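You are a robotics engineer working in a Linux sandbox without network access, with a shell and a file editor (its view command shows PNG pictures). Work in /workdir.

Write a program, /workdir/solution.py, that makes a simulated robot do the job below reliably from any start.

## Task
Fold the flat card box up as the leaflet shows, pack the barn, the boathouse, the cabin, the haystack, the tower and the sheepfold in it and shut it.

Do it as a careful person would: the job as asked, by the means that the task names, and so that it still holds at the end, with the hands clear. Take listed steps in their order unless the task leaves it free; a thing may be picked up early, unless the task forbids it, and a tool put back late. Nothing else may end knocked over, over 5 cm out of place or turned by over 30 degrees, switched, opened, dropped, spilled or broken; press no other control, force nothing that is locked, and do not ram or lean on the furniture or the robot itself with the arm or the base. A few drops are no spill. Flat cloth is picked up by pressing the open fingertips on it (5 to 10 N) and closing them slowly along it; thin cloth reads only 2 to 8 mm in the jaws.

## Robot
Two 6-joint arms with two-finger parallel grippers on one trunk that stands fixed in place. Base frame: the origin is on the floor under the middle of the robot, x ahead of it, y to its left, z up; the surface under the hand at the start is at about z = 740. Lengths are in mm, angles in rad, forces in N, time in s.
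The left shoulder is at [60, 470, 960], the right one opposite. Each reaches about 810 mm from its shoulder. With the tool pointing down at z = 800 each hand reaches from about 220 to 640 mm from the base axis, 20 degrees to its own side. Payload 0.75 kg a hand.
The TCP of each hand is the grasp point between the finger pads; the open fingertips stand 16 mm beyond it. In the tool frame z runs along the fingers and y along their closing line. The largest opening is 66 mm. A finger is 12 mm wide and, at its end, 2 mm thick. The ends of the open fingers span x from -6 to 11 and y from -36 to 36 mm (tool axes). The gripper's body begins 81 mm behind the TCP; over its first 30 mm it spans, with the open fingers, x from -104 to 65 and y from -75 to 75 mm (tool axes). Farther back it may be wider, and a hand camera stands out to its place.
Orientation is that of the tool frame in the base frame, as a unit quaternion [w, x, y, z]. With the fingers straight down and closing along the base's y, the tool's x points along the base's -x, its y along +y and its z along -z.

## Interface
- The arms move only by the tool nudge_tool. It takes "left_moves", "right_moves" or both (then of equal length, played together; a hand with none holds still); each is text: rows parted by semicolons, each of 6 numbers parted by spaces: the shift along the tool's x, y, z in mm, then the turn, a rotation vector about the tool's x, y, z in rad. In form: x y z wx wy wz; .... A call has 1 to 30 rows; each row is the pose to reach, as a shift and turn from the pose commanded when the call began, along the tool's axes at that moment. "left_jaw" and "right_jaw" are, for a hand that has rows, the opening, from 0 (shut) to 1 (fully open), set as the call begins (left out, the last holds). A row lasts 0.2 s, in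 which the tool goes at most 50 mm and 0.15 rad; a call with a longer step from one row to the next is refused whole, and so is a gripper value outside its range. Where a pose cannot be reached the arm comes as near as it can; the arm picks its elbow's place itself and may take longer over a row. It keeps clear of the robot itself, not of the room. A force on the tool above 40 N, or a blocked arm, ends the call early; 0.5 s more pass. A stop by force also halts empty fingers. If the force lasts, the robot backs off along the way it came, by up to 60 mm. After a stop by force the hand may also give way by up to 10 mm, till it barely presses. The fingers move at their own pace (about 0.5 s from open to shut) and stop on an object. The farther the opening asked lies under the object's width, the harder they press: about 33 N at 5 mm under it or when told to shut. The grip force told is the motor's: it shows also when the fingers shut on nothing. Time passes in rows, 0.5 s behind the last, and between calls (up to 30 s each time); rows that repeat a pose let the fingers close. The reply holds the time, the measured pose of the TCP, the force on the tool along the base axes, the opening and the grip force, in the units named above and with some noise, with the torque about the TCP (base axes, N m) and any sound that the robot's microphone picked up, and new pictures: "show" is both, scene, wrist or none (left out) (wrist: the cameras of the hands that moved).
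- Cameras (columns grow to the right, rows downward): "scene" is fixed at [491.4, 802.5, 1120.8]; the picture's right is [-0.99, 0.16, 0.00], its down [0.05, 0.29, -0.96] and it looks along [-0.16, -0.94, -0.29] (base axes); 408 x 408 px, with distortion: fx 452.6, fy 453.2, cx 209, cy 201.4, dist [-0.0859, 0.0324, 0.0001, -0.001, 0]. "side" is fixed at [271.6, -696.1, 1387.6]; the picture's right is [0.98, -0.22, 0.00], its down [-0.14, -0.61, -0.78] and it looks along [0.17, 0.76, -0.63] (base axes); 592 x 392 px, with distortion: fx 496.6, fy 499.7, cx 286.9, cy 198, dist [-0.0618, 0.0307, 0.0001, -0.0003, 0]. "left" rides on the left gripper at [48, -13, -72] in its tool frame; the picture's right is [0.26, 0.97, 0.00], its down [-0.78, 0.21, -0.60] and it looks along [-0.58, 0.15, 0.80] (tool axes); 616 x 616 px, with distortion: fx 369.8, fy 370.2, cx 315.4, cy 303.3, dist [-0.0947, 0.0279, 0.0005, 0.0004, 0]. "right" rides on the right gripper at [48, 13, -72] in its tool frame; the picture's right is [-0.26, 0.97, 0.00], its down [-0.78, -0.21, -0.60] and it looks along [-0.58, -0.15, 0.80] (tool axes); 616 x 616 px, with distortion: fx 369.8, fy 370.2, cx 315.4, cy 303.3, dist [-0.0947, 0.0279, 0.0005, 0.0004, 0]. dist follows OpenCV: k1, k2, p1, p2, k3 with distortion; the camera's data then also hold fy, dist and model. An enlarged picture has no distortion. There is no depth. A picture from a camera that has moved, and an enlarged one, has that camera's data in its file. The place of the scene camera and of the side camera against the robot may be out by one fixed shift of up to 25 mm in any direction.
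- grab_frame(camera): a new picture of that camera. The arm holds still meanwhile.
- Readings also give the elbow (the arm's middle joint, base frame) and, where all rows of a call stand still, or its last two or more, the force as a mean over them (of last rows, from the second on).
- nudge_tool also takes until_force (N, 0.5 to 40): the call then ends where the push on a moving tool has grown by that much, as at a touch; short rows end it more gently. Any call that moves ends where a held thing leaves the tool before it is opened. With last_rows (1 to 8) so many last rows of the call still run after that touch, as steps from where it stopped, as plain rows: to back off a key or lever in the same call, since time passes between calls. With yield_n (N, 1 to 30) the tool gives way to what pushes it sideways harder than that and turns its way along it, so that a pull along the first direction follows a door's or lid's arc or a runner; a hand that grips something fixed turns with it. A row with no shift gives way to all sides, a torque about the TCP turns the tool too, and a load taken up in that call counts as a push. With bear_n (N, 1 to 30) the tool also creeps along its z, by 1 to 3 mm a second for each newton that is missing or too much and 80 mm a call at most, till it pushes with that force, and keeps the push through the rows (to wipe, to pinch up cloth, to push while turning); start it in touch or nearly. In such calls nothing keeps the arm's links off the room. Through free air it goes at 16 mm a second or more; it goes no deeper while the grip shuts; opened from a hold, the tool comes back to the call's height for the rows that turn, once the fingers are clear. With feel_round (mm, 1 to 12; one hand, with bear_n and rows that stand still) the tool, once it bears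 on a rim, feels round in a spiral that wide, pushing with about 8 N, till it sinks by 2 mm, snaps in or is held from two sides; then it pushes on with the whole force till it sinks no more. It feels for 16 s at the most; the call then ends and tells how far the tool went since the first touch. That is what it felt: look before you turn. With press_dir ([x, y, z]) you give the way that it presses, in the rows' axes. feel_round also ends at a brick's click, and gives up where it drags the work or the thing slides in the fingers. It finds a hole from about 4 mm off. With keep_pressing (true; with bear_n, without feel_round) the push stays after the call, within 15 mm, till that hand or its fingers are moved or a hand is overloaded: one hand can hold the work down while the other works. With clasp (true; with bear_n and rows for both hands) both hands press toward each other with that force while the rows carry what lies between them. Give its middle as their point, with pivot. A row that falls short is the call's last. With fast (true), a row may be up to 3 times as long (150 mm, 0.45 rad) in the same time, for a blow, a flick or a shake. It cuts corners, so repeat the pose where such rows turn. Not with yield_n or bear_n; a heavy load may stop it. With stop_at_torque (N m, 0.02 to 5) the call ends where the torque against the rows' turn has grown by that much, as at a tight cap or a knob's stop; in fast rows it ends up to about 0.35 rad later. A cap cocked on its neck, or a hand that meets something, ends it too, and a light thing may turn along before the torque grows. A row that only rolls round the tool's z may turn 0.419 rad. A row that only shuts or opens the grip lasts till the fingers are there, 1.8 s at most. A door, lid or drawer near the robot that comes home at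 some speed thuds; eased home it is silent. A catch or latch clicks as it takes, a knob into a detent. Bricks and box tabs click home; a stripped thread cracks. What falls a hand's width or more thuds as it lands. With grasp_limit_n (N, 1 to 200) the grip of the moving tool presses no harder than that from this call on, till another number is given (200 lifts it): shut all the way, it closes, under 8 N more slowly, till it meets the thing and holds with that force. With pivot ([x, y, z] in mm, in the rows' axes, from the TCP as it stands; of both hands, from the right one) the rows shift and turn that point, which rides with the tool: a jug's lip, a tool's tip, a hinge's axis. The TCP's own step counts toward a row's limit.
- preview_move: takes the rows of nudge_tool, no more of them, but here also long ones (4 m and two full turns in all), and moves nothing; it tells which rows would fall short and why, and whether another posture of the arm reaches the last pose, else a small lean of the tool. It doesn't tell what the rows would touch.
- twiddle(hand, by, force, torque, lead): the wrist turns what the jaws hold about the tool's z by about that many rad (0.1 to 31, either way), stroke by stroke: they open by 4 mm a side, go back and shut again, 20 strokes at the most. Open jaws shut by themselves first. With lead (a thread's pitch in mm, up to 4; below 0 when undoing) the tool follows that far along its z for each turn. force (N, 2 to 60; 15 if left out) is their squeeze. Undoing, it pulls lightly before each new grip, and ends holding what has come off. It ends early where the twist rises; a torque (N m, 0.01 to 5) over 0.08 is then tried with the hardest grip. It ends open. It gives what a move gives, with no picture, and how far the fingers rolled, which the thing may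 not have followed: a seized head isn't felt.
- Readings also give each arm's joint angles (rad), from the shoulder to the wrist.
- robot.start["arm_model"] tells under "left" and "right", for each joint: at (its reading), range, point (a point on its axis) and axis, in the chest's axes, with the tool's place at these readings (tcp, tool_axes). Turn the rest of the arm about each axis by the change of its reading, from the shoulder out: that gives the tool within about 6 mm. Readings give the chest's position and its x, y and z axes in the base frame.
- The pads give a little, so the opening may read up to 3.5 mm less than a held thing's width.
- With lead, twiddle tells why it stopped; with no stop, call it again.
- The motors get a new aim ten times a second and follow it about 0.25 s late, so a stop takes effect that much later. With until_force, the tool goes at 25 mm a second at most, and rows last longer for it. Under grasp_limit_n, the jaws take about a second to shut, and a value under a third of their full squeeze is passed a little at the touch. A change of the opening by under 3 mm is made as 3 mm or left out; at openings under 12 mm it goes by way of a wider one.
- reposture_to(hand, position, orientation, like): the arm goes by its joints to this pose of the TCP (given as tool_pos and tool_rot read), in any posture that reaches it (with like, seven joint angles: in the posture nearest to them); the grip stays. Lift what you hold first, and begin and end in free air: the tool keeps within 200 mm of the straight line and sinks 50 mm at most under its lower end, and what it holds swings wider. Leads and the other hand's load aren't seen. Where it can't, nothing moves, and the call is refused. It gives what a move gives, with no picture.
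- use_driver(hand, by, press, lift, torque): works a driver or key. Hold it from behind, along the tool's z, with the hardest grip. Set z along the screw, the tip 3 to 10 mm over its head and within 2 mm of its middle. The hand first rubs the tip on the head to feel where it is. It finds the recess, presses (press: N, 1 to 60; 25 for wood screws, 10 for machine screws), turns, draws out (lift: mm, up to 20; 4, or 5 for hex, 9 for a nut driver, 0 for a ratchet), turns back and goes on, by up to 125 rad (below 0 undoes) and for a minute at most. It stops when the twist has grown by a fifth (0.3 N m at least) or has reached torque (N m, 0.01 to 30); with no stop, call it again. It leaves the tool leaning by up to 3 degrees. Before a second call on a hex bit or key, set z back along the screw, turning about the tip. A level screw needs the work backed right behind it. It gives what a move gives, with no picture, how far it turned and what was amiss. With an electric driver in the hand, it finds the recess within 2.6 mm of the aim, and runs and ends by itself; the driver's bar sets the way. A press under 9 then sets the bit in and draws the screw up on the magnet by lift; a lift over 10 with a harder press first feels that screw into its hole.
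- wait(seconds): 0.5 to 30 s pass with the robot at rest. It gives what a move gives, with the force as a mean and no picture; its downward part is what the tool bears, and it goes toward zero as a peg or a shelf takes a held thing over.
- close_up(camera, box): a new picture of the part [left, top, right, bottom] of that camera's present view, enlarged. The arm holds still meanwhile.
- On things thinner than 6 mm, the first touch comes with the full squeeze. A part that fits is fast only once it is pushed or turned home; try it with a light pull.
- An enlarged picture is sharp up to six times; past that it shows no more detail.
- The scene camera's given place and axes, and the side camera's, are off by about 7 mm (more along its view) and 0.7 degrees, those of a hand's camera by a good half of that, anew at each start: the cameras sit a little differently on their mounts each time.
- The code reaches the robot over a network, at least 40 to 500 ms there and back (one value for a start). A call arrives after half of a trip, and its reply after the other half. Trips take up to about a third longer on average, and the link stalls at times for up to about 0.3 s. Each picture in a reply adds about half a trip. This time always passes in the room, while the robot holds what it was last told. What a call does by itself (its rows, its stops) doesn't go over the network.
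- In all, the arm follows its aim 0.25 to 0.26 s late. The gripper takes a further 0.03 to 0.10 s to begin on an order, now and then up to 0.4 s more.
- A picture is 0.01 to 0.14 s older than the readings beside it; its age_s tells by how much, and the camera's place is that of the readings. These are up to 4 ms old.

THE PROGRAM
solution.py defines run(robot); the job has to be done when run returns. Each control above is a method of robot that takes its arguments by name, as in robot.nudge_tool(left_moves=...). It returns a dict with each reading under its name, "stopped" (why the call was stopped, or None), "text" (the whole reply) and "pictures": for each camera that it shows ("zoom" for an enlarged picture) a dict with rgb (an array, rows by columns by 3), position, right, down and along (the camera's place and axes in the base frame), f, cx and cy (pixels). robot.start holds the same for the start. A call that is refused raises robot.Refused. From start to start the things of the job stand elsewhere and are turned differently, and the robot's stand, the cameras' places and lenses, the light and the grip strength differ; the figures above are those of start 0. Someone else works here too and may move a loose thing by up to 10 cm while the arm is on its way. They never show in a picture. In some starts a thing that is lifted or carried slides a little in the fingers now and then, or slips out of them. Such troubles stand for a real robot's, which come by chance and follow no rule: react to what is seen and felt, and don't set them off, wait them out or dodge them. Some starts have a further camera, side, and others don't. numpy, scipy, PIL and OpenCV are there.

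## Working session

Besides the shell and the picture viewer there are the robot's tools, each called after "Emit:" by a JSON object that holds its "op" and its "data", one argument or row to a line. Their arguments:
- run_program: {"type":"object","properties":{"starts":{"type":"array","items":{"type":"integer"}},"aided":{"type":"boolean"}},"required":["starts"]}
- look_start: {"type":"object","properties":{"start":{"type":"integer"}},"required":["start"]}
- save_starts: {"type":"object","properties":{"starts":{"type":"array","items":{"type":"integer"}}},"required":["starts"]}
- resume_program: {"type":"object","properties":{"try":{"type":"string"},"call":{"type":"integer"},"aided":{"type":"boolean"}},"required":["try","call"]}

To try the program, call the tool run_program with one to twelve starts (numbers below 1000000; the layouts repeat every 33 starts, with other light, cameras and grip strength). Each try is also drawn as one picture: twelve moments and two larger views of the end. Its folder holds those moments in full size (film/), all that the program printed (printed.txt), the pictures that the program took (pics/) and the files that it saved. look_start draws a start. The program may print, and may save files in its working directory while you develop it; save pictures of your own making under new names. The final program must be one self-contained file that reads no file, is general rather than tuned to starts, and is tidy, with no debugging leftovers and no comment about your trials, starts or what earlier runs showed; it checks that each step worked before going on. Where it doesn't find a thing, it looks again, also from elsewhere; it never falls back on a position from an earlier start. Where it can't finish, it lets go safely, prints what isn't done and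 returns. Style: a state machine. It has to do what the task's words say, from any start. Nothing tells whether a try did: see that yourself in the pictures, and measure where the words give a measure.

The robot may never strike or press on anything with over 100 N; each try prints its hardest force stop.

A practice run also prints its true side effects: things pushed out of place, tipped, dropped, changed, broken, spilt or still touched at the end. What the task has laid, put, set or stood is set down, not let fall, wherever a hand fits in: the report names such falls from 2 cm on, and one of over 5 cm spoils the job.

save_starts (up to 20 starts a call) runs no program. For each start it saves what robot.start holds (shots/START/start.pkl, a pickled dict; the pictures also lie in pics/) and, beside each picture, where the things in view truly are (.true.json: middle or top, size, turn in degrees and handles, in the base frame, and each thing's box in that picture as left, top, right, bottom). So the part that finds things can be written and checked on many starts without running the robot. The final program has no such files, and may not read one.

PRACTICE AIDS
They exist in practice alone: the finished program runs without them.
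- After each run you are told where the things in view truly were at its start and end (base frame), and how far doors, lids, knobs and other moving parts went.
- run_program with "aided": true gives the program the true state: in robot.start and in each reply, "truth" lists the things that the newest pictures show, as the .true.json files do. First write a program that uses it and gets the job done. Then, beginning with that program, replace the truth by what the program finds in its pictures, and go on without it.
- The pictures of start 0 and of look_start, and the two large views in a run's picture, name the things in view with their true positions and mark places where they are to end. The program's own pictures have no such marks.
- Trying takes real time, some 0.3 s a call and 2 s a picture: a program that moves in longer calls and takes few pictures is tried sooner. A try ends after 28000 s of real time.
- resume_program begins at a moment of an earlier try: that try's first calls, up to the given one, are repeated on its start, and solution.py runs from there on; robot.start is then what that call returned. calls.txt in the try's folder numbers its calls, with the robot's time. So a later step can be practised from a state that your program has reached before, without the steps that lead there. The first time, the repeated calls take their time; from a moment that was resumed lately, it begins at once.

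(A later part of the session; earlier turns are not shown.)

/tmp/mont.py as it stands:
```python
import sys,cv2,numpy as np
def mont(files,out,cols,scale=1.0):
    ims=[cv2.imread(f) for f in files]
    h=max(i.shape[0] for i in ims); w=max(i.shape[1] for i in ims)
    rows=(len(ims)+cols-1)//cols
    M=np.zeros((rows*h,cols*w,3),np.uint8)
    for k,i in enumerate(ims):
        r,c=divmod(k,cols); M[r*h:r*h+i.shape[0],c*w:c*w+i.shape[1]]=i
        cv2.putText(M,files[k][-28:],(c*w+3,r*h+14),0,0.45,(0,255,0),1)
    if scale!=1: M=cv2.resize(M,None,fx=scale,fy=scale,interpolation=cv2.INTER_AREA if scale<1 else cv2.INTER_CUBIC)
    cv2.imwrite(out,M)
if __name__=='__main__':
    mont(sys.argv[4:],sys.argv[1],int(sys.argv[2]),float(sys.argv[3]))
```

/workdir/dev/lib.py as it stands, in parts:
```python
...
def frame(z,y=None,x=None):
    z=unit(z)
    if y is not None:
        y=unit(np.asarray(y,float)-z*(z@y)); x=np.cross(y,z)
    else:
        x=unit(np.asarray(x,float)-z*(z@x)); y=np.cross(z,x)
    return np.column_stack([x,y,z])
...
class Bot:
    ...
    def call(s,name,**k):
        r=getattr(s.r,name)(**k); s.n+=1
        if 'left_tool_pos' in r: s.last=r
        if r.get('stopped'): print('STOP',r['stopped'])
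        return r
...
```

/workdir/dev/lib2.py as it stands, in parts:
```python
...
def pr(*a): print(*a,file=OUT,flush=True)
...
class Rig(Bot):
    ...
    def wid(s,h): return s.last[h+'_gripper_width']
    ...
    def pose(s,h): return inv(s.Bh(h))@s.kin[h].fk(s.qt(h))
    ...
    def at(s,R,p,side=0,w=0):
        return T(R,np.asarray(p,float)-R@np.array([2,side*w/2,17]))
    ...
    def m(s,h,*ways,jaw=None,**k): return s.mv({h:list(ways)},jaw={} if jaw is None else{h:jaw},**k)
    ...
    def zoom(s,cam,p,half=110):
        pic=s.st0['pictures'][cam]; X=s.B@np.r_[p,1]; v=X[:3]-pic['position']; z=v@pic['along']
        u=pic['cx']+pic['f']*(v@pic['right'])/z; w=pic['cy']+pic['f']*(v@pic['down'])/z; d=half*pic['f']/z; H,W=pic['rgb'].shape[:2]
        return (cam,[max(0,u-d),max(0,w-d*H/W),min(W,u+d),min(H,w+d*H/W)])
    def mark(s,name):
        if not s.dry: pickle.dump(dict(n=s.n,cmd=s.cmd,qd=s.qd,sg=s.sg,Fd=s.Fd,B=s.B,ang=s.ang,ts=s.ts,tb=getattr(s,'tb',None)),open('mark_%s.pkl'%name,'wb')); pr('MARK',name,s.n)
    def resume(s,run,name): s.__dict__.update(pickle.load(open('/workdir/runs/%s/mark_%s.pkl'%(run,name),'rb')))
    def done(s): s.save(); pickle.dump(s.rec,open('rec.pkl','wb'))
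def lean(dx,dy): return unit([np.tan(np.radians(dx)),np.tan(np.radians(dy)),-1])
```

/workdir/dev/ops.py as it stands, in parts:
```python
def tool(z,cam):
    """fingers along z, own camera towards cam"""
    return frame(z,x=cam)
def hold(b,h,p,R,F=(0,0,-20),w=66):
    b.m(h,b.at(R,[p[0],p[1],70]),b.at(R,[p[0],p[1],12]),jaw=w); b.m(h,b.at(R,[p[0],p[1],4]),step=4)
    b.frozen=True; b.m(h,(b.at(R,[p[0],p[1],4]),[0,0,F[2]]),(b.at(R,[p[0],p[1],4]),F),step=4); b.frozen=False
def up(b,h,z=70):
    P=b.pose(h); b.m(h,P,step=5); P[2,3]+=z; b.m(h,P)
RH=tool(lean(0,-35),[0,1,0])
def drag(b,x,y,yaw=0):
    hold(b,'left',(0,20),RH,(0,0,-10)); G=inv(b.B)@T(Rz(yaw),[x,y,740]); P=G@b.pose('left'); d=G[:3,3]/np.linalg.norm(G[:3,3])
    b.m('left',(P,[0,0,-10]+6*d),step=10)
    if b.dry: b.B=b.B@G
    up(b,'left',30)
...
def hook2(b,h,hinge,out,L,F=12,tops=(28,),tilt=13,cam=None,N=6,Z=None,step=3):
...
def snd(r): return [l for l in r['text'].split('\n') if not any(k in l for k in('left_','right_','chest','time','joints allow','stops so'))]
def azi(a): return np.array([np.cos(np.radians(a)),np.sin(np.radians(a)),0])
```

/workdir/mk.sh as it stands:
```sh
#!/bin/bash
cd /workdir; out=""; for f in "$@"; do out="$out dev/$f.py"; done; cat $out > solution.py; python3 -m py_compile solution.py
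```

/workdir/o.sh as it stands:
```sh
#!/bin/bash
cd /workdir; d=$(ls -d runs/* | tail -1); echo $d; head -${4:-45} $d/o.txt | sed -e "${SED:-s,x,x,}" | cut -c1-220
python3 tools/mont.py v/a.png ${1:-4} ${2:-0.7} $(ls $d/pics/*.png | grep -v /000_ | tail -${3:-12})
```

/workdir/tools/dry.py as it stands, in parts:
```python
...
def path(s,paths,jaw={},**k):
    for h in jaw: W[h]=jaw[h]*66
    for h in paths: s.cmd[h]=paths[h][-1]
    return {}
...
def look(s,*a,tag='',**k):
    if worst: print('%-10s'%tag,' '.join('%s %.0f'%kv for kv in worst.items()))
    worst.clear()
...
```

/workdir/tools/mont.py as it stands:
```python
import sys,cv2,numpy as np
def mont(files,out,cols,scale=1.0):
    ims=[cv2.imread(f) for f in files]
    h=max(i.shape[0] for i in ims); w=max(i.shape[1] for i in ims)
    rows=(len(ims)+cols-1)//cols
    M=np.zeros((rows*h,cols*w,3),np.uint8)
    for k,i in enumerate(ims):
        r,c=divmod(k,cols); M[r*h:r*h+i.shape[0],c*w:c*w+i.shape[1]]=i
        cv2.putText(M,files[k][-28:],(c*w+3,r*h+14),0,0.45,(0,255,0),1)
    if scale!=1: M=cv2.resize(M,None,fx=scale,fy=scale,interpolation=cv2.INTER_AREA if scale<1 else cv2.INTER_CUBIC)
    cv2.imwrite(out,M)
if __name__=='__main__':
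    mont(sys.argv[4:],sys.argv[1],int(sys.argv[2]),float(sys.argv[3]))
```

View /workdir/v/a.png

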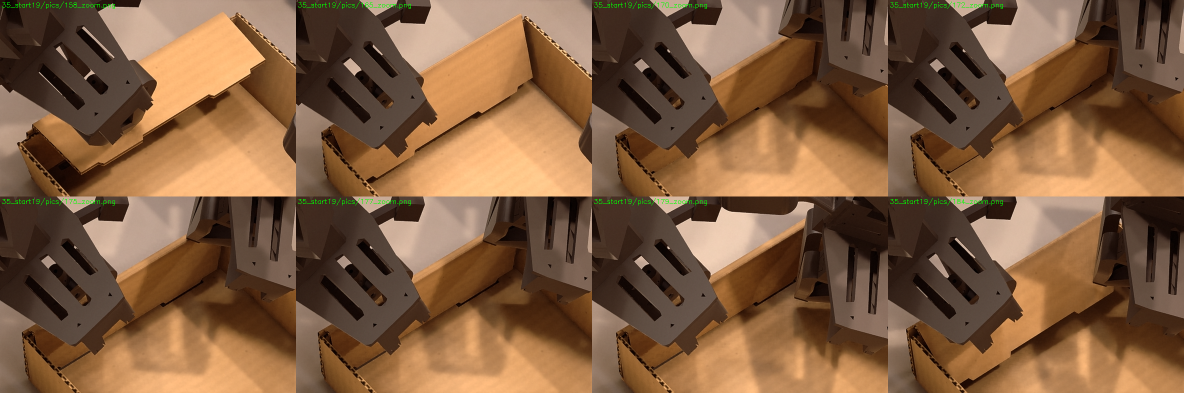

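```bash
cd /workdir; cat > dev/e21.py <<'E'
def run(robot):
    b=Rig(robot); b.resume('035_start19','over'); sd=-1; X=28
    Z=b.zoom('side',[0,-70,30],100)
    r=b.path({'right':[b.cmd['right']]},jaw={'right':0},hold=5,grasp_limit_n=6); pr(b.wid('right'),b.last['right_gripper_force'])
    RL=frame(lean(22,-18),x=azi(135)); b.m('left',b.at(RL,[-48,-72,62]),step=3); b.look(Z,tag='over')
    for F in(3,8,14,20,26):
        r=b.m('left',(b.at(RL,[-48,-72,53]),[0.1*F,-0.2*F,-F]),step=3,hold=5); pr(b.wid('right'),b.last['right_gripper_force'],snd(r)); b.look(Z,tag='F%d'%F)
    b.mark('pressed')
    up(b,'left',20); b.m('right',b.pose('right')); b.m('right',b.pose('right'),jaw=30,hold=3); b.look(Z,tag='open')
    b.done()
E
./mk.sh lib model lib2 ops e21; python3 tools/dry.py
```

```text
over       hands 21 plate 36 table 103 reach 54 q5 57 q5lo 34 q46 134
F3         hands 22 plate 33 table 100 reach 54 q5 57 q5lo 47 q46 133
F8         hands 23 plate 33 table 100 reach 54 q5 58 q5lo 47 q46 133
F14        hands 23 plate 33 table 100 reach 54 q5 58 q5lo 47 q46 133
F20        hands 23 plate 33 table 100 reach 54 q5 58 q5lo 47 q46 133
F26        hands 23 plate 33 table 100 reach 54 q5 58 q5lo 47 q46 133
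open       hands 20 plate 33 table 66 reach 53 q5 22 q5lo 47 q46 133
```

Emit:
{"op": "resume_program", "data": {
  "try": "035_start19",
  "call": 136,
  "aided": true
}}

```text
start 19: the program ran to its end; ended at 343 s after 18 calls; force stops 0; side effects: post box inner is still touched; picture: runs/036_start19/film.png
truly, at the start (base frame, mm): flat card box middle [369.0, -51.0, 741.0], turned 2.0 degrees; barn middle [539.0, -30.0, 752.0], turned 32.0 degrees; flat card box inside top [369.0, -49.0, 743.0], turned 2.0 degrees; boathouse middle [575.0, 189.0, 752.0], turned -65.0 degrees; cabin middle [493.0, -312.0, 751.0], turned 58.0 degrees; haystack middle [578.0, 82.0, 752.0], turned -3.0 degrees; tower middle [577.0, -117.0, 751.0], turned 35.0 degrees; sheepfold middle [568.0, 28.0, 748.0], turned -149.0 degrees; flat card box wall top middle [373.0, -180.0, 741.0], turned to -0.0 degrees (shut 90.0, open 0.0); flat card box front wall middle [372.0, -152.0, 741.0], turned to -0.0 degrees (shut 90.0, open 0.0); flat card box inner wall middle [373.0, -208.0, 741.0], turned to 0.0 degrees (shut 90.0, open 0.0); flat card box right front ear middle [478.0, -150.0, 741.0], turned to -0.0 degrees (shut 90.0, open 0.0); flat card box left front ear middle [266.0, -156.0, 741.0], turned to -0.0 degrees (shut 90.0, open 0.0); flat card box lid middle [363.0, 146.0, 741.0], turned to 0.0 degrees (shut 90.0, open 0.0); flat card box left lid wing middle [267.0, 147.0, 741.0], turned to 0.0 degrees (shut 90.0, open 0.0); flat card box back wall middle [366.0, 50.0, 741.0], turned to -0.0 degrees (shut 90.0, open 0.0)
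truly, at the end (base frame, mm): flat card box middle [345.0, -41.0, 742.0], turned 3.0 degrees; barn middle [553.0, -27.0, 752.0], turned 19.0 degrees; flat card box inside top [345.0, -39.0, 743.0], turned 3.0 degrees; boathouse middle [575.0, 189.0, 752.0], turned -65.0 degrees; cabin middle [493.0, -312.0, 751.0], turned 58.0 degrees; haystack middle [578.0, 82.0, 752.0], turned -3.0 degrees; tower middle [577.0, -117.0, 751.0], turned 35.0 degrees; sheepfold middle [568.0, 28.0, 748.0], turned -149.0 degrees; flat card box right front ear middle [402.0, -112.0, 767.0], turned to 89.2 degrees (shut 90.0, open 0.0); flat card box wall top middle [349.0, -118.0, 793.0], turned to 51.6 degrees (shut 90.0, open 0.0); flat card box inner wall middle [348.0, -99.0, 777.0], turned to 89.3 degrees (shut 90.0, open 0.0); flat card box front wall middle [349.0, -119.0, 766.0], turned to 86.0 degrees (shut 90.0, open 0.0); flat card box left front ear middle [296.0, -117.0, 767.0], turned to 89.3 degrees (shut 90.0, open 0.0); flat card box right side middle [428.0, -37.0, 766.0], turned to 88.0 degrees (shut 90.0, open 0.0); flat card box left side middle [263.0, -45.0, 766.0], turned to 88.2 degrees (shut 90.0, open 0.0); flat card box right back ear middle [423.0, 64.0, 766.0], turned to -1.1 degrees (shut 90.0, open 0.0)
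truly, parts that move: flat card box wall top turns from 90 (shut) to 0 (open) degrees: -0 at the start, -0 to 72.1 on the way, 51.6 at the end; flat card box front wall turns from 90 (shut) to 0 (open) degrees: -0 at the start, -0 to 91.4 on the way, 86 at the end; flat card box inner wall turns from 90 (shut) to 0 (open) degrees: 0 at the start, 0 to 125.2 on the way, 89.3 at the end; flat card box right front ear turns from 90 (shut) to 0 (open) degrees: -0 at the start, -0 to 94 on the way, 89.2 at the end; flat card box left front ear turns from 90 (shut) to 0 (open) degrees: -0 at the start, -0 to 90 on the way, 89.3 at the end; flat card box lid turns from 90 (shut) to 0 (open) degrees: 0 at the start, 0 to 0.1 on the way, 0 at the end; flat card box left lid wing turns from 90 (shut) to 0 (open) degrees: 0 at the start, 0 to 0 on the way, 0 at the end; flat card box back wall turns from 90 (shut) to 0 (open) degrees: -0 at the start, -0 to -0 on the way, -0 at the end
```

```bash
cd /workdir; SED='s/LBE=-12//;s/RBE=-1 //' ./o.sh 4 0.5 7
```

```text
runs/036_start19
9.0 8.8
over FW=90 IW=121  LFE=90 LS=88 RFE=90 RS=88 WT=55 | box 343 -39 2.3  |L -47 -70 60 f -2 6 1 |R 30 -77 35 f -3 -2 1
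9.0 8.5 []
F3 FW=90 IW=121  LFE=90 LS=88 RFE=90 RS=88 WT=56 | box 344 -39 2.4  |L -47 -73 54 f -1 3 10 |R 29 -78 35 f -2 -2 0
9.0 7.9 []
F8 FW=90 IW=120  LFE=90 LS=88 RFE=90 RS=88 WT=57 | box 344 -39 2.4  |L -47 -73 54 f -2 4 12 |R 29 -78 35 f -2 -2 1
8.8 7.3 []
F14 FW=90 IW=119  LFE=90 LS=88 RFE=90 RS=88 WT=59 | box 344 -39 2.5  |L -47 -73 54 f -1 3 17 |R 29 -78 35 f -1 -2 2
8.6 7.1 []
F20 FW=90 IW=118  LFE=90 LS=88 RFE=90 RS=88 WT=61 | box 344 -39 2.7  |L -47 -72 54 f -0 3 21 |R 29 -78 35 f -0 -1 0
8.8 8.1 []
F26 FW=90 IW=111  LFE=90 LS=88 RFE=90 RS=88 WT=69 | box 344 -39 2.7  |L -47 -70 52 f -1 4 23 |R 29 -78 35 f -1 -1 0
MARK pressed 149
open FW=86 IW=90 LFE=89 LS=88 RFE=89 RS=88 WT=52 | box 345 -41 2.8  |L -48 -68 73 f -1 -1 -1 |R 30 -87 39 f -1 -0 -0
```

```bash
cd /workdir
cat > dev/e16.py <<'E'
def run(robot):
    b=Rig(robot); b.resume('022_start19','ears')
    Z=b.zoom('side',[0,-90,30],150)
    up(b,'left',15); hold(b,'left',(0,68),RH,(0,-4,-20))
    o=(0,-1,0); R,sd=hook2(b,'right',(0,-120),o,59,F=6.5,tops=(10,20,28,36,44),cam=(-1,0,0),Z=[Z]); b.call('wait',seconds=2); b.look(Z,tag='hook')
    t=lambda y,z,l=13:b.at(frame(lean(0,l),x=(-1,0,0)),[0,y,z],sd,66)
    b.m('right',t(-185,38),t(-189,12,25),t(-184,3,30),step=6); b.look(Z,tag='rel')
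    b.m('right',t(-168,4,30),t(-160,22,30),t(-148,40,30),step=5); b.look(Z,tag='p1')
    b.m('right',t(-130,54,30),t(-110,62,30),step=5); b.look(Z,tag='p1')
    b.m('right',t(-92,64,30),step=5); b.call('wait',seconds=3); b.look(Z,tag='p1')
    b.m('right',t(-120,58,30),t(-175,50,30),t(-170,6,30),step=8); b.look(Z,tag='rel'); b.mark('p1')
    b.m('right',t(-127,6,30),t(-120,20,30),t(-112,30,30),t(-100,37,30),step=5); b.look(Z,tag='p2')
    b.m('right',t(-88,40,20),t(-75,40,10),step=5); b.call('wait',seconds=8); b.look(Z,tag='p2')
    b.m('right',t(-100,38),t(-125,30),step=8); up(b,'right',75); b.look(Z,tag='rel'); b.mark('fw')
    b.done()
E
./mk.sh lib model lib2 ops e16; python3 tools/dry.py | sort -k3 -n | head -2
```

```text
p2         hands 17 plate 101 table 79 reach 149 q5 61 q5lo 30 q46 130
rel        hands 25 plate 101 table 90 reach 155 q5 58 q5lo 36 q46 134
```

Emit:
{"op": "resume_program", "data": {
  "try": "022_start19",
  "call": 79,
  "aided": true
}}

```text
start 19: the program ran to its end; ended at 275 s after 43 calls; force stops 0; side effects: post box is still touched; picture: runs/037_start19/film.png
truly, at the start (base frame, mm): flat card box middle [369.0, -51.0, 741.0], turned 2.0 degrees; barn middle [539.0, -30.0, 752.0], turned 32.0 degrees; flat card box inside top [369.0, -49.0, 743.0], turned 2.0 degrees; boathouse middle [575.0, 189.0, 752.0], turned -65.0 degrees; cabin middle [493.0, -312.0, 751.0], turned 58.0 degrees; haystack middle [578.0, 82.0, 752.0], turned -3.0 degrees; tower middle [577.0, -117.0, 751.0], turned 35.0 degrees; sheepfold middle [568.0, 28.0, 748.0], turned -149.0 degrees; flat card box wall top middle [373.0, -180.0, 741.0], turned to -0.0 degrees (shut 90.0, open 0.0); flat card box front wall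 middle [372.0, -152.0, 741.0], turned to -0.0 degrees (shut 90.0, open 0.0); flat card box inner wall middle [373.0, -208.0, 741.0], turned to 0.0 degrees (shut 90.0, open 0.0); flat card box right front ear middle [478.0, -150.0, 741.0], turned to -0.0 degrees (shut 90.0, open 0.0); flat card box left front ear middle [266.0, -156.0, 741.0], turned to -0.0 degrees (shut 90.0, open 0.0); flat card box lid middle [363.0, 146.0, 741.0], turned to 0.0 degrees (shut 90.0, open 0.0); flat card box left lid wing middle [267.0, 147.0, 741.0], turned to 0.0 degrees (shut 90.0, open 0.0); flat card box back wall middle [366.0, 50.0, 741.0], turned to -0.0 degrees (shut 90.0, open 0.0)
truly, at the end (base frame, mm): flat card box middle [340.0, -37.0, 741.0], turned 2.0 degrees; barn middle [553.0, -27.0, 752.0], turned 19.0 degrees; flat card box inside top [340.0, -35.0, 743.0], turned 2.0 degrees; boathouse middle [575.0, 189.0, 752.0], turned -65.0 degrees; cabin middle [493.0, -312.0, 751.0], turned 58.0 degrees; haystack middle [578.0, 82.0, 752.0], turned -3.0 degrees; tower middle [577.0, -117.0, 751.0], turned 35.0 degrees; sheepfold middle [568.0, 28.0, 748.0], turned -149.0 degrees; flat card box back wall middle [336.0, 64.0, 742.0], turned to 0.0 degrees (shut 90.0, open 0.0); flat card box inner wall middle [344.0, -157.0, 807.0], turned to 1.4 degrees (shut 90.0, open 0.0); flat card box wall top middle [344.0, -147.0, 782.0], turned to 16.3 degrees (shut 90.0, open 0.0); flat card box right back ear middle [424.0, 67.0, 765.0], turned to -1.1 degrees (shut 90.0, open 0.0); flat card box left back ear middle [244.0, 60.0, 764.0], turned to -11.6 degrees (shut 90.0, open 0.0); flat card box front wall middle [343.0, -129.0, 760.0], turned to 49.5 degrees (shut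 90.0, open 0.0); flat card box right front ear middle [402.0, -114.0, 772.0], turned to 77.6 degrees (shut 90.0, open 0.0); flat card box left side middle [253.0, -40.0, 766.0], turned to 77.5 degrees (shut 90.0, open 0.0)
truly, parts that move: flat card box wall top turns from 90 (shut) to 0 (open) degrees: -0 at the start, -0 to 35.3 on the way, 16.3 at the end; flat card box front wall turns from 90 (shut) to 0 (open) degrees: -0 at the start, -0 to 88 on the way, 49.5 at the end; flat card box inner wall turns from 90 (shut) to 0 (open) degrees: 0 at the start, -0.2 to 14.7 on the way, 1.4 at the end; flat card box right front ear turns from 90 (shut) to 0 (open) degrees: -0 at the start, -0 to 89.4 on the way, 77.6 at the end; flat card box left front ear turns from 90 (shut) to 0 (open) degrees: -0 at the start, -0 to 89.1 on the way, 77 at the end; flat card box lid turns from 90 (shut) to 0 (open) degrees: 0 at the start, 0 to 0.1 on the way, 0 at the end; flat card box left lid wing turns from 90 (shut) to 0 (open) degrees: 0 at the start, 0 to 0 on the way, 0 at the end; flat card box back wall turns from 90 (shut) to 0 (open) degrees: -0 at the start, -0 to 0.3 on the way, 0 at the end
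```

```bash
cd /workdir; SED='s/LBE=-12//;s/RBE=-1 //' ./o.sh 4 0.5 7
```

```text
runs/037_start19
touch 0.3 [-7.7 -8.4 16.6]
edge  LFE=76 RFE=78 | box 340 -37 2.0  |L 1 66 5 f 1 2 22 |R -0 -178 -0 f -2 -10 9
a10 FW=3 IW=1  LFE=76 RFE=78 WT=2 | box 340 -37 2.2  |L 2 66 5 f 1 5 24 |R -0 -178 7 f 0 -9 -3
a20 FW=4 IW=6  LFE=76 RFE=78 WT=6 | box 340 -37 2.2  |L 2 66 5 f 1 6 24 |R -0 -176 18 f 0 -10 -2
a28 FW=5 IW=10  LFE=76 RFE=78 WT=10 | box 340 -36 2.2  |L 2 66 5 f 0 6 24 |R -0 -173 26 f -1 -11 0
a36 FW=5 IW=14  LFE=76 RFE=78 WT=15 | box 340 -36 2.2  |L 1 66 4 f 1 6 24 |R -0 -170 32 f 1 -12 0
a44 FW=1 IW=15  LFE=76 RFE=78 WT=32 | box 340 -36 2.2  |L 1 66 4 f -0 5 24 |R -0 -162 39 f 1 -9 1
hook IW=15  LFE=76 RFE=78 WT=35 | box 340 -36 2.2  |L 1 66 4 f 1 5 23 |R -0 -160 41 f 1 -7 0
rel  LFE=76 RFE=78 WT=15 | box 340 -36 2.2  |L 1 66 4 f 2 2 22 |R 1 -182 5 f -0 0 0
p1 FW=12 IW=7  LFE=76 RFE=78 WT=29 | box 340 -36 2.2  |L 1 66 4 f 1 4 24 |R -1 -151 37 f -1 -2 -3
p1 FW=47 IW=7  LFE=79 RFE=78 WT=30 | box 340 -36 2.1  |L 1 66 4 f 0 2 20 |R 1 -114 60 f -2 -6 2
p1 FW=68 IW=4  LFE=84 RFE=83 WT=24 | box 340 -36 2.0  |L 1 66 4 f 0 3 22 |R 1 -93 65 f -2 -4 2
rel FW=36 IW=1  LFE=76 RFE=78 WT=17 | box 340 -37 2.1  |L 1 66 4 f 1 2 22 |R -0 -169 7 f -2 -2 1
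MARK p1 113
p2 FW=53 IW=1  LFE=79 RFE=78 WT=16 | box 340 -37 2.2  |L 1 66 4 f 1 3 21 |R -0 -103 34 f -1 -3 -2
p2 FW=88 IW=1  LFE=89 RFE=89 WT=16 | box 340 -37 2.2  |L 1 66 4 f 1 3 21 |R 1 -78 39 f -2 -6 1
rel FW=50 IW=1  LS=78 RFE=78 WT=16 | box 340 -37 2.2  |L 1 66 5 f 2 2 21 |R -1 -127 102 f 0 -0 -2
MARK fw 122
```

```bash
cd /workdir; cat > dev/e18.py <<'E'
def run(robot):
    b=Rig(robot); b.resume('037_start19','fw'); sd=-1
    Z=b.zoom('side',[0,-70,30],120)
    up(b,'left',15); hold(b,'left',(0,105),RH,(0,-3,-18))
    t=lambda y,z,l,w=56:b.at(frame(lean(0,l),x=(-1,0,0)),[0,y,z],sd,w)
    u=lambda y,z,l,w=56:b.at(frame(lean(0,l),x=(-1,0,0)),[0,y,z],-sd,w)
    b.m('right',t(-135,110,13,66),t(-195,100,30),jaw=56); b.m('right',u(-150,80,35)); b.look(Z,tag='s')
    b.m('right',u(-115,84,35),u(-80,92,35),u(-55,89,32),step=5); b.look(Z,tag='r')
    b.m('right',u(-39,75,20),u(-33,63,8),u(-31,52,0),step=5); b.look(Z,tag='r')
    b.m('right',u(-31,36,0),step=5); b.look(Z,tag='r'); b.mark('r')
    for y,z,w in((-83,30,46),(-79,24,37),(-78,20,28),(-78,17,19)):
        r=b.m('right',t(y,z,0,w),jaw=w,step=3,grasp_limit_n=20,hold=2); b.look(Z,tag='w%d'%w); pr(b.wid('right'),b.last['right_gripper_force'],snd(r))
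    r=b.m('right',t(-78,17,0,9),jaw=0,hold=15); pr(b.wid('right'),b.last['right_gripper_force'],snd(r)); b.look(Z,tag='shut'); b.mark('shut')
    b.m('right',b.pose('right')); b.m('right',b.pose('right'),jaw=25,hold=3); b.look(Z,tag='open'); b.mark('open')
    b.done()
E
./mk.sh lib model lib2 ops e18; python3 tools/dry.py | sort -k3 -n | head -2
```

```text
r          hands 48 plate 101 table 117 reach 131 q5 49 q5lo 54 q46 124
r          hands 48 plate 106 table 110 reach 131 q5 49 q5lo 33 q46 124
```

Emit:
{"op": "resume_program", "data": {
  "try": "037_start19",
  "call": 122,
  "aided": true
}}

```text
start 19: the program ran to its end; ended at 319 s after 27 calls; force stops 0; side effects: post box back is still touched; picture: runs/038_start19/film.png
truly, at the start (base frame, mm): flat card box middle [369.0, -51.0, 741.0], turned 2.0 degrees; barn middle [539.0, -30.0, 752.0], turned 32.0 degrees; flat card box inside top [369.0, -49.0, 743.0], turned 2.0 degrees; boathouse middle [575.0, 189.0, 752.0], turned -65.0 degrees; cabin middle [493.0, -312.0, 751.0], turned 58.0 degrees; haystack middle [578.0, 82.0, 752.0], turned -3.0 degrees; tower middle [577.0, -117.0, 751.0], turned 35.0 degrees; sheepfold middle [568.0, 28.0, 748.0], turned -149.0 degrees; flat card box wall top middle [373.0, -180.0, 741.0], turned to -0.0 degrees (shut 90.0, open 0.0); flat card box front wall middle [372.0, -152.0, 741.0], turned to -0.0 degrees (shut 90.0, open 0.0); flat card box inner wall middle [373.0, -208.0, 741.0], turned to 0.0 degrees (shut 90.0, open 0.0); flat card box right front ear middle [478.0, -150.0, 741.0], turned to -0.0 degrees (shut 90.0, open 0.0); flat card box left front ear middle [266.0, -156.0, 741.0], turned to -0.0 degrees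 (shut 90.0, open 0.0); flat card box lid middle [363.0, 146.0, 741.0], turned to 0.0 degrees (shut 90.0, open 0.0); flat card box left lid wing middle [267.0, 147.0, 741.0], turned to 0.0 degrees (shut 90.0, open 0.0); flat card box back wall middle [366.0, 50.0, 741.0], turned to -0.0 degrees (shut 90.0, open 0.0)
truly, at the end (base frame, mm): flat card box middle [345.0, -33.0, 742.0], turned 4.0 degrees; barn middle [553.0, -27.0, 752.0], turned 19.0 degrees; flat card box inside top [345.0, -32.0, 743.0], turned 4.0 degrees; boathouse middle [575.0, 189.0, 752.0], turned -65.0 degrees; cabin middle [493.0, -312.0, 751.0], turned 58.0 degrees; haystack middle [578.0, 82.0, 752.0], turned -3.0 degrees; tower middle [577.0, -117.0, 751.0], turned 35.0 degrees; sheepfold middle [568.0, 28.0, 748.0], turned -149.0 degrees; flat card box back wall middle [338.0, 68.0, 741.0], turned to -0.0 degrees (shut 90.0, open 0.0); flat card box right back ear middle [423.0, 73.0, 766.0], turned to -1.1 degrees (shut 90.0, open 0.0); flat card box left back ear middle [249.0, 60.0, 766.0], turned to -11.6 degrees (shut 90.0, open 0.0); flat card box inner wall middle [352.0, -134.0, 810.0], turned to 30.5 degrees (shut 90.0, open 0.0); flat card box lid middle [331.0, 163.0, 741.0], turned to 0.0 degrees (shut 90.0, open 0.0); flat card box wall top middle [353.0, -140.0, 784.0], turned to 23.9 degrees (shut 90.0, open 0.0); flat card box right front ear middle [407.0, -107.0, 770.0], turned to 81.5 degrees (shut 90.0, open 0.0); flat card box front wall middle [352.0, -125.0, 761.0], turned to 52.9 degrees (shut 90.0, open 0.0)
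truly, parts that move: flat card box wall top turns from 90 (shut) to 0 (open) degrees: -0 at the start, -0 to 47.6 on the way, 23.9 at the end; flat card box front wall turns from 90 (shut) to 0 (open) degrees: -0 at the start, -0 to 94.4 on the way, 52.9 at the end; flat card box inner wall turns from 90 (shut) to 0 (open) degrees: 0 at the start, -0.2 to 57.8 on the way, 30.5 at the end; flat card box right front ear turns from 90 (shut) to 0 (open) degrees: -0 at the start, -0 to 114.6 on the way, 81.5 at the end; flat card box left front ear turns from 90 (shut) to 0 (open) degrees: -0 at the start, -0 to 114.5 on the way, 89.3 at the end; flat card box lid turns from 90 (shut) to 0 (open) degrees: 0 at the start, 0 to 0.1 on the way, 0 at the end; flat card box left lid wing turns from 90 (shut) to 0 (open) degrees: 0 at the start, 0 to 0 on the way, 0 at the end; flat card box back wall turns from 90 (shut) to 0 (open) degrees: -0 at the start, -0 to 1 on the way, -0 at the end
```

```bash
cd /workdir; SED='s/LBE=-12//;s/RBE=-1 //' ./o.sh 4 0.5 8
```

```text
runs/038_start19
s FW=49 IW=1  RFE=78 WT=16 | box 341 -38 2.1  |L 1 105 5 f -2 3 18 |R -0 -193 48 f 1 0 1
r BW=1 FW=91 IW=4 LFE=95 RFE=95 WT=23 | box 341 -38 2.0 t1 |L 1 105 5 f -0 3 21 |R 1 -104 60 f -3 -3 1
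r FW=94 IW=34 LFE=114 RFE=114 WT=46 | box 341 -38 2.1  |L 1 105 5 f 1 2 19 |R 2 -89 61 f -8 -13 14
r FW=94 IW=43 LFE=114 RFE=115 WT=44 | box 341 -38 2.6  |L 2 105 4 f -1 6 22 |R 2 -88 56 f -9 -17 28
MARK r 136
w46 FW=93 IW=46 LFE=114 RFE=115 WT=47 | box 342 -38 2.6  |L 2 105 4 f 1 3 20 |R 2 -79 52 f -11 -13 28
44.1 0.1 []
w37 FW=92 IW=49 LFE=114 RFE=114 WT=48 | box 342 -37 2.8  |L 2 105 4 f 0 2 21 |R 2 -74 50 f -12 -13 34
37.8 0.0 []
w28 FW=92 IW=53  LFE=113 RFE=114 WT=45 | box 343 -37 3.0  |L 1 105 4 f -0 2 4 |R 2 -74 51 f -2 -4 8
32.1 14.8 []
w19 FW=92 IW=58  LFE=113 RFE=113 WT=42 | box 344 -36 3.3  |L 1 104 5 f -0 1 1 |R 2 -74 51 f -3 -2 13
29.0 18.9 []
0.0 25.6 []
shut FW=88 IW=44  LFE=89 RFE=89 WT=41 | box 345 -34 4.3  |L 1 101 5 f 0 -0 1 |R 4 -64 59 f 1 2 3
MARK shut 146
open FW=53 IW=30  RFE=82 WT=24 | box 345 -33 4.3  |L 1 101 5 f -0 0 0 |R 7 -61 127 f 1 1 -1
MARK open 149
```

View /workdir/v/a.png

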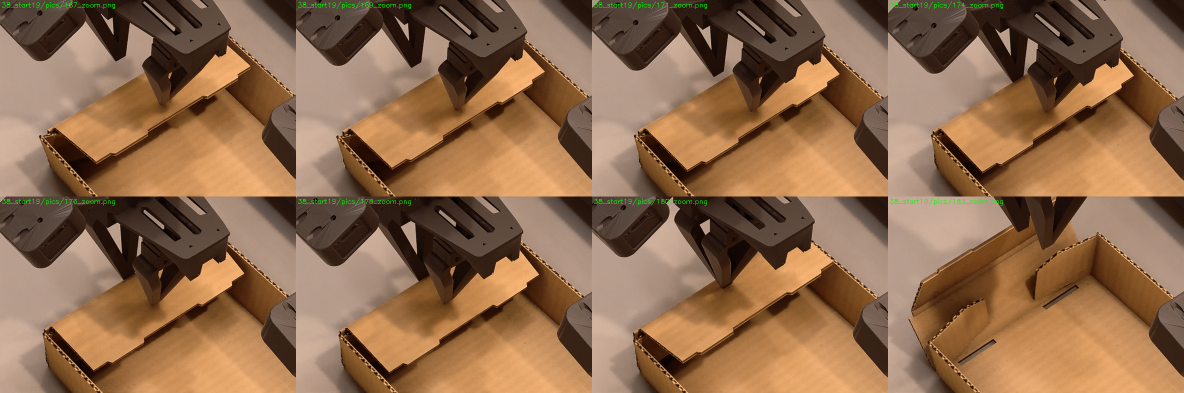

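```bash
cd /workdir; cat > dev/e22.py <<'E'
def side2(b,sx,Z,steps):
    hg=(sx*81.5,-50); o=(sx,0,0); R,sd=hook2(b,'right',hg,o,49,F=8,tops=(34,),cam=(0,1,0)); b.call('wait',seconds=1.5); b.look(Z,tag='hook')
    out=np.array(o,float); z=np.array([0,0,1.]); hinge=np.array([hg[0],hg[1],1.5]); at=lambda p:b.at(R,p,sd,66); L=49; r=38
    U=lambda a:out*np.cos(np.radians(a))+z*np.sin(np.radians(a)); N=lambda a:U(a+90); dn=R[:,2]
    def P(a):
        k=np.clip((a-45)/35,0,1); return (1-k)*(hinge+L*U(a)-1.5*N(a)+min(11,L*U(a)[2]-2)*dn)+k*(hinge+r*U(a)-1.5*N(a))
    b.m('right',at(hinge+out*(L+10)+22*z),at(hinge+out*(L+6)+1*z),step=6); a0=12
    for a1,wt in steps:
        b.m('right',*[(at(P(a)),4*N(a)-(3*U(a) if a<50 else 0)) for a in np.linspace(a0,a1,int((a1-a0)/7)+2)],step=5,hold=2); a0=a1
        if wt: b.call('wait',seconds=wt)
        b.look(Z,tag='push%d'%a1)
    b.m('right',*[at(P(a)) for a in np.linspace(a1-10,70,6)],step=8); up(b,'right',45); b.look(Z,tag='rel')
def run(robot):
    b=Rig(robot)
    drag(b,390,-30,10); b.look('side',tag='drag')
    hold(b,'left',(18,52),RH,(-4,0,-20),w=50); b.look('side',tag='hold'); b.mark('held'); side2(b,-1,b.zoom('side',[-100,-30,20],100),[(150,0),(160,0),(170,0),(178,8)])
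    b.m('right',b.at(tool(lean(0,20),(0,1,0)),[40,-120,120])); up(b,'left',30)
    drag(b,335,-30); b.look('side',tag='drag')
    hold(b,'left',(-18,52),RH,(4,0,-20),w=50); b.look('side',tag='hold'); side2(b,1,b.zoom('side',[100,-30,20],100),[(150,0),(165,25)])
    up(b,'left',20); hold(b,'left',(0,105),RH,(0,0,-16),w=66); b.look('side',tag='hold'); b.mark('sides')
    b.done()
E
./mk.sh lib model lib2 ops e22; python3 tools/dry.py | sort -k3 -n | head -3
```

```text
push150    hands 30 plate 10 table 62 reach 137 q5 63 q5lo 33 q46 17
rel        hands 31 plate 56 table 68 reach 133 q5 59 q5lo 40 q46 26
push160    hands 33 plate 98 table 76 reach 134 q5 63 q5lo 41 q46 32
```

Emit:
{"op": "run_program", "data": {
  "starts": [19],
  "aided": true
}}

```text
start 19: the program crashed; ended at 99 s after 48 calls; force stops 0; side effects: post box is still touched; picture: runs/039_start19/film.png
truly, at the start (base frame, mm): flat card box middle [369.0, -51.0, 741.0], turned 2.0 degrees; barn middle [539.0, -30.0, 752.0], turned 32.0 degrees; flat card box inside top [369.0, -49.0, 743.0], turned 2.0 degrees; boathouse middle [575.0, 189.0, 752.0], turned -65.0 degrees; cabin middle [493.0, -312.0, 751.0], turned 58.0 degrees; haystack middle [578.0, 82.0, 752.0], turned -3.0 degrees; tower middle [577.0, -117.0, 751.0], turned 35.0 degrees; sheepfold middle [568.0, 28.0, 748.0], turned -149.0 degrees; flat card box wall top middle [373.0, -180.0, 741.0], turned to -0.0 degrees (shut 90.0, open 0.0); flat card box front wall middle [372.0, -152.0, 741.0], turned to -0.0 degrees (shut 90.0, open 0.0); flat card box inner wall middle [373.0, -208.0, 741.0], turned to 0.0 degrees (shut 90.0, open 0.0); flat card box right front ear middle [478.0, -150.0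, 741.0], turned to -0.0 degrees (shut 90.0, open 0.0); flat card box left front ear middle [266.0, -156.0, 741.0], turned to -0.0 degrees (shut 90.0, open 0.0); flat card box lid middle [363.0, 146.0, 741.0], turned to 0.0 degrees (shut 90.0, open 0.0); flat card box left lid wing middle [267.0, 147.0, 741.0], turned to 0.0 degrees (shut 90.0, open 0.0); flat card box back wall middle [366.0, 50.0, 741.0], turned to -0.0 degrees (shut 90.0, open 0.0)
truly, at the end (base frame, mm): flat card box middle [342.0, -32.0, 741.0], turned 4.0 degrees; barn middle [547.0, -28.0, 752.0], turned 26.0 degrees; flat card box inside top [342.0, -31.0, 743.0], turned 4.0 degrees; boathouse middle [575.0, 189.0, 752.0], turned -65.0 degrees; cabin middle [493.0, -312.0, 751.0], turned 58.0 degrees; haystack middle [578.0, 82.0, 752.0], turned -3.0 degrees; tower middle [577.0, -117.0, 751.0], turned 35.0 degrees; sheepfold middle [568.0, 28.0, 748.0], turned -149.0 degrees; flat card box back wall middle [336.0, 69.0, 742.0], turned to 0.0 degrees (shut 90.0, open 0.0); flat card box left back ear middle [230.0, 62.0, 742.0], turned to 0.0 degrees (shut 90.0, open 0.0); flat card box left side middle [236.0, -39.0, 742.0], turned to 0.1 degrees (shut 90.0, open 0.0); flat card box right back ear middle [442.0, 75.0, 742.0], turned to 0.0 degrees (shut 90.0, open 0.0); flat card box right front ear middle [454.0, -128.0, 742.0], turned to 0.0 degrees (shut 90.0, open 0.0); flat card box right side middle [448.0, -26.0, 742.0], turned to 0.0 degrees (shut 90.0, open 0.0); flat card box lid middle [330.0, 165.0, 742.0], turned to -0.0 degrees (shut 90.0, open 0.0); flat card box front wall middle [348.0, -133.0, 742.0], turned to 0.0 degrees (shut 90.0, open 0.0)
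truly, parts that move: flat card box wall top turns from 90 (shut) to 0 (open) degrees: -0 at the start, -0 to -0 on the way, -0 at the end; flat card box front wall turns from 90 (shut) to 0 (open) degrees: -0 at the start, -0 to -0 on the way, 0 at the end; flat card box inner wall turns from 90 (shut) to 0 (open) degrees: 0 at the start, 0 to 0 on the way, -0 at the end; flat card box right front ear turns from 90 (shut) to 0 (open) degrees: -0 at the start, -0 to -0 on the way, 0 at the end; flat card box left front ear turns from 90 (shut) to 0 (open) degrees: -0 at the start, -0 to -0 on the way, 0 at the end; flat card box lid turns from 90 (shut) to 0 (open) degrees: 0 at the start, 0 to 0 on the way, -0 at the end; flat card box left lid wing turns from 90 (shut) to 0 (open) degrees: 0 at the start, 0 to 0 on the way, 0 at the end; flat card box back wall turns from 90 (shut) to 0 (open) degrees: -0 at the start, -0 to -0 on the way, 0 at the end
Traceback (most recent call last):
  File "solution.py", line 295, in run
    hold(b,'left',(-18,52),RH,(4,0,-20),w=50); b.look('side',tag='hold'); side2(b,1,b.zoom('side',[100,-30,20],100),[(150,0),(165,25)])
                                                                          ~~~~~^^^^^^^^^^^^^^^^^^^^^^^^^^^^^^^^^^^^^^^^^^^^^^^^^^^^^^^^
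  File "solution.py", line 278, in side2
    hg=(sx*81.5,-50); o=(sx,0,0); R,sd=hook2(b,'right',hg,o,49,F=8,tops=(34,),cam=(0,1,0)); b.call('wait',seconds=1.5); b.look(Z,tag='hook')
                                       ~~~~~^^^^^^^^^^^^^^^^^^^^^^^^^^^^^^^^^^^^^^^^^^^^^^
  File "solution.py", line 265, in hook2
    b.m(h,at(hinge+out*(L+10)+max(b.tip(h,side)[2],15)*z),at(hinge+out*(L+6)+10*z),jaw=66); touch(b,h,at,hinge+out*(L+5),side)
    ~~~^^^^^^^^^^^^^^^^^^^^^^^^^^^^^^^^^^^^^^^^^^^^^^^^^^^^^^^^^^^^^^^^^^^^^^^^^^^^^^^^^^^
  File "solution.py", line 186, in m
    def m(s,h,*ways,jaw=None,**k): return s.mv({h:list(ways)},jaw={} if jaw is None else{h:jaw},**k)
                                          ~~~~^^^^^^^^^^^^^^^^^^^^^^^^^^^^^^^^^^^^^^^^^^^^^^^^^^^^^^
  File "solution.py", line 181, in mv
    r=s.path({h:s.plan(h,seq[h],fs[h]) for h in hs},jaw={h:j/66 for h,j in jaw.items()},step=48,ang=0.145,hold=hold,**k)
                ~~~~~~^^^^^^^^^^^^^^^^
  File "solution.py", line 165, in plan
    if e>0.5: s.done(); raise Unreachable('%s %s %.1f %s'%(h,P[:3,3],e,np.degrees(q)))
                        ^^^^^^^^^^^^^^^^^^^^^^^^^^^^^^^^^^^^^^^^^^^^^^^^^^^^^^^^^^^^^^
<run_path>.Unreachable: right [112.2 -52.  142.6] 1.6 [ 41.8  62.   22.6   8.3 105.5 129.8]
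```

```bash
cd /workdir; ./o.sh 4 0.5 7
```

```text
runs/039_start19
drag  | box 392 -31 4.6  |L 5 26 34 f 2 -3 -2 |R -23 -134 223 f -0 -0 -0
hold  | box 392 -32 4.6  |L 20 52 5 f 6 -3 26 |R -23 -134 223 f -1 -0 0
MARK held 11
touch 0.6 [ -6.  -10.4  16.1]
hook  | box 393 -32 6.1  |L 20 52 5 f 4 0 24 |R -110 -53 27 f 1 -0 -2
push150  | box 393 -32 6.1  |L 19 52 5 f 4 1 24 |R -47 -54 18 f -3 -2 1
push160  | box 393 -32 6.0  |L 19 52 5 f 4 1 24 |R -46 -54 12 f -3 -3 0
push170  | box 393 -32 6.1  |L 19 52 5 f 4 0 25 |R -44 -54 4 f -2 -3 1
push178  | box 393 -32 6.1  |L 19 52 5 f 4 1 23 |R -43 -52 3 f -3 -4 4
rel  | box 392 -32 6.1  |L 19 52 5 f 4 2 24 |R -95 -52 78 f 0 -2 -1
drag  | box 342 -32 3.6  |L -15 19 33 f 3 -3 -2 |R 63 -123 119 f -2 -0 1
hold  | box 342 -32 3.5  |L -17 52 5 f -4 -1 19 |R 63 -122 119 f -1 -0 -0
```

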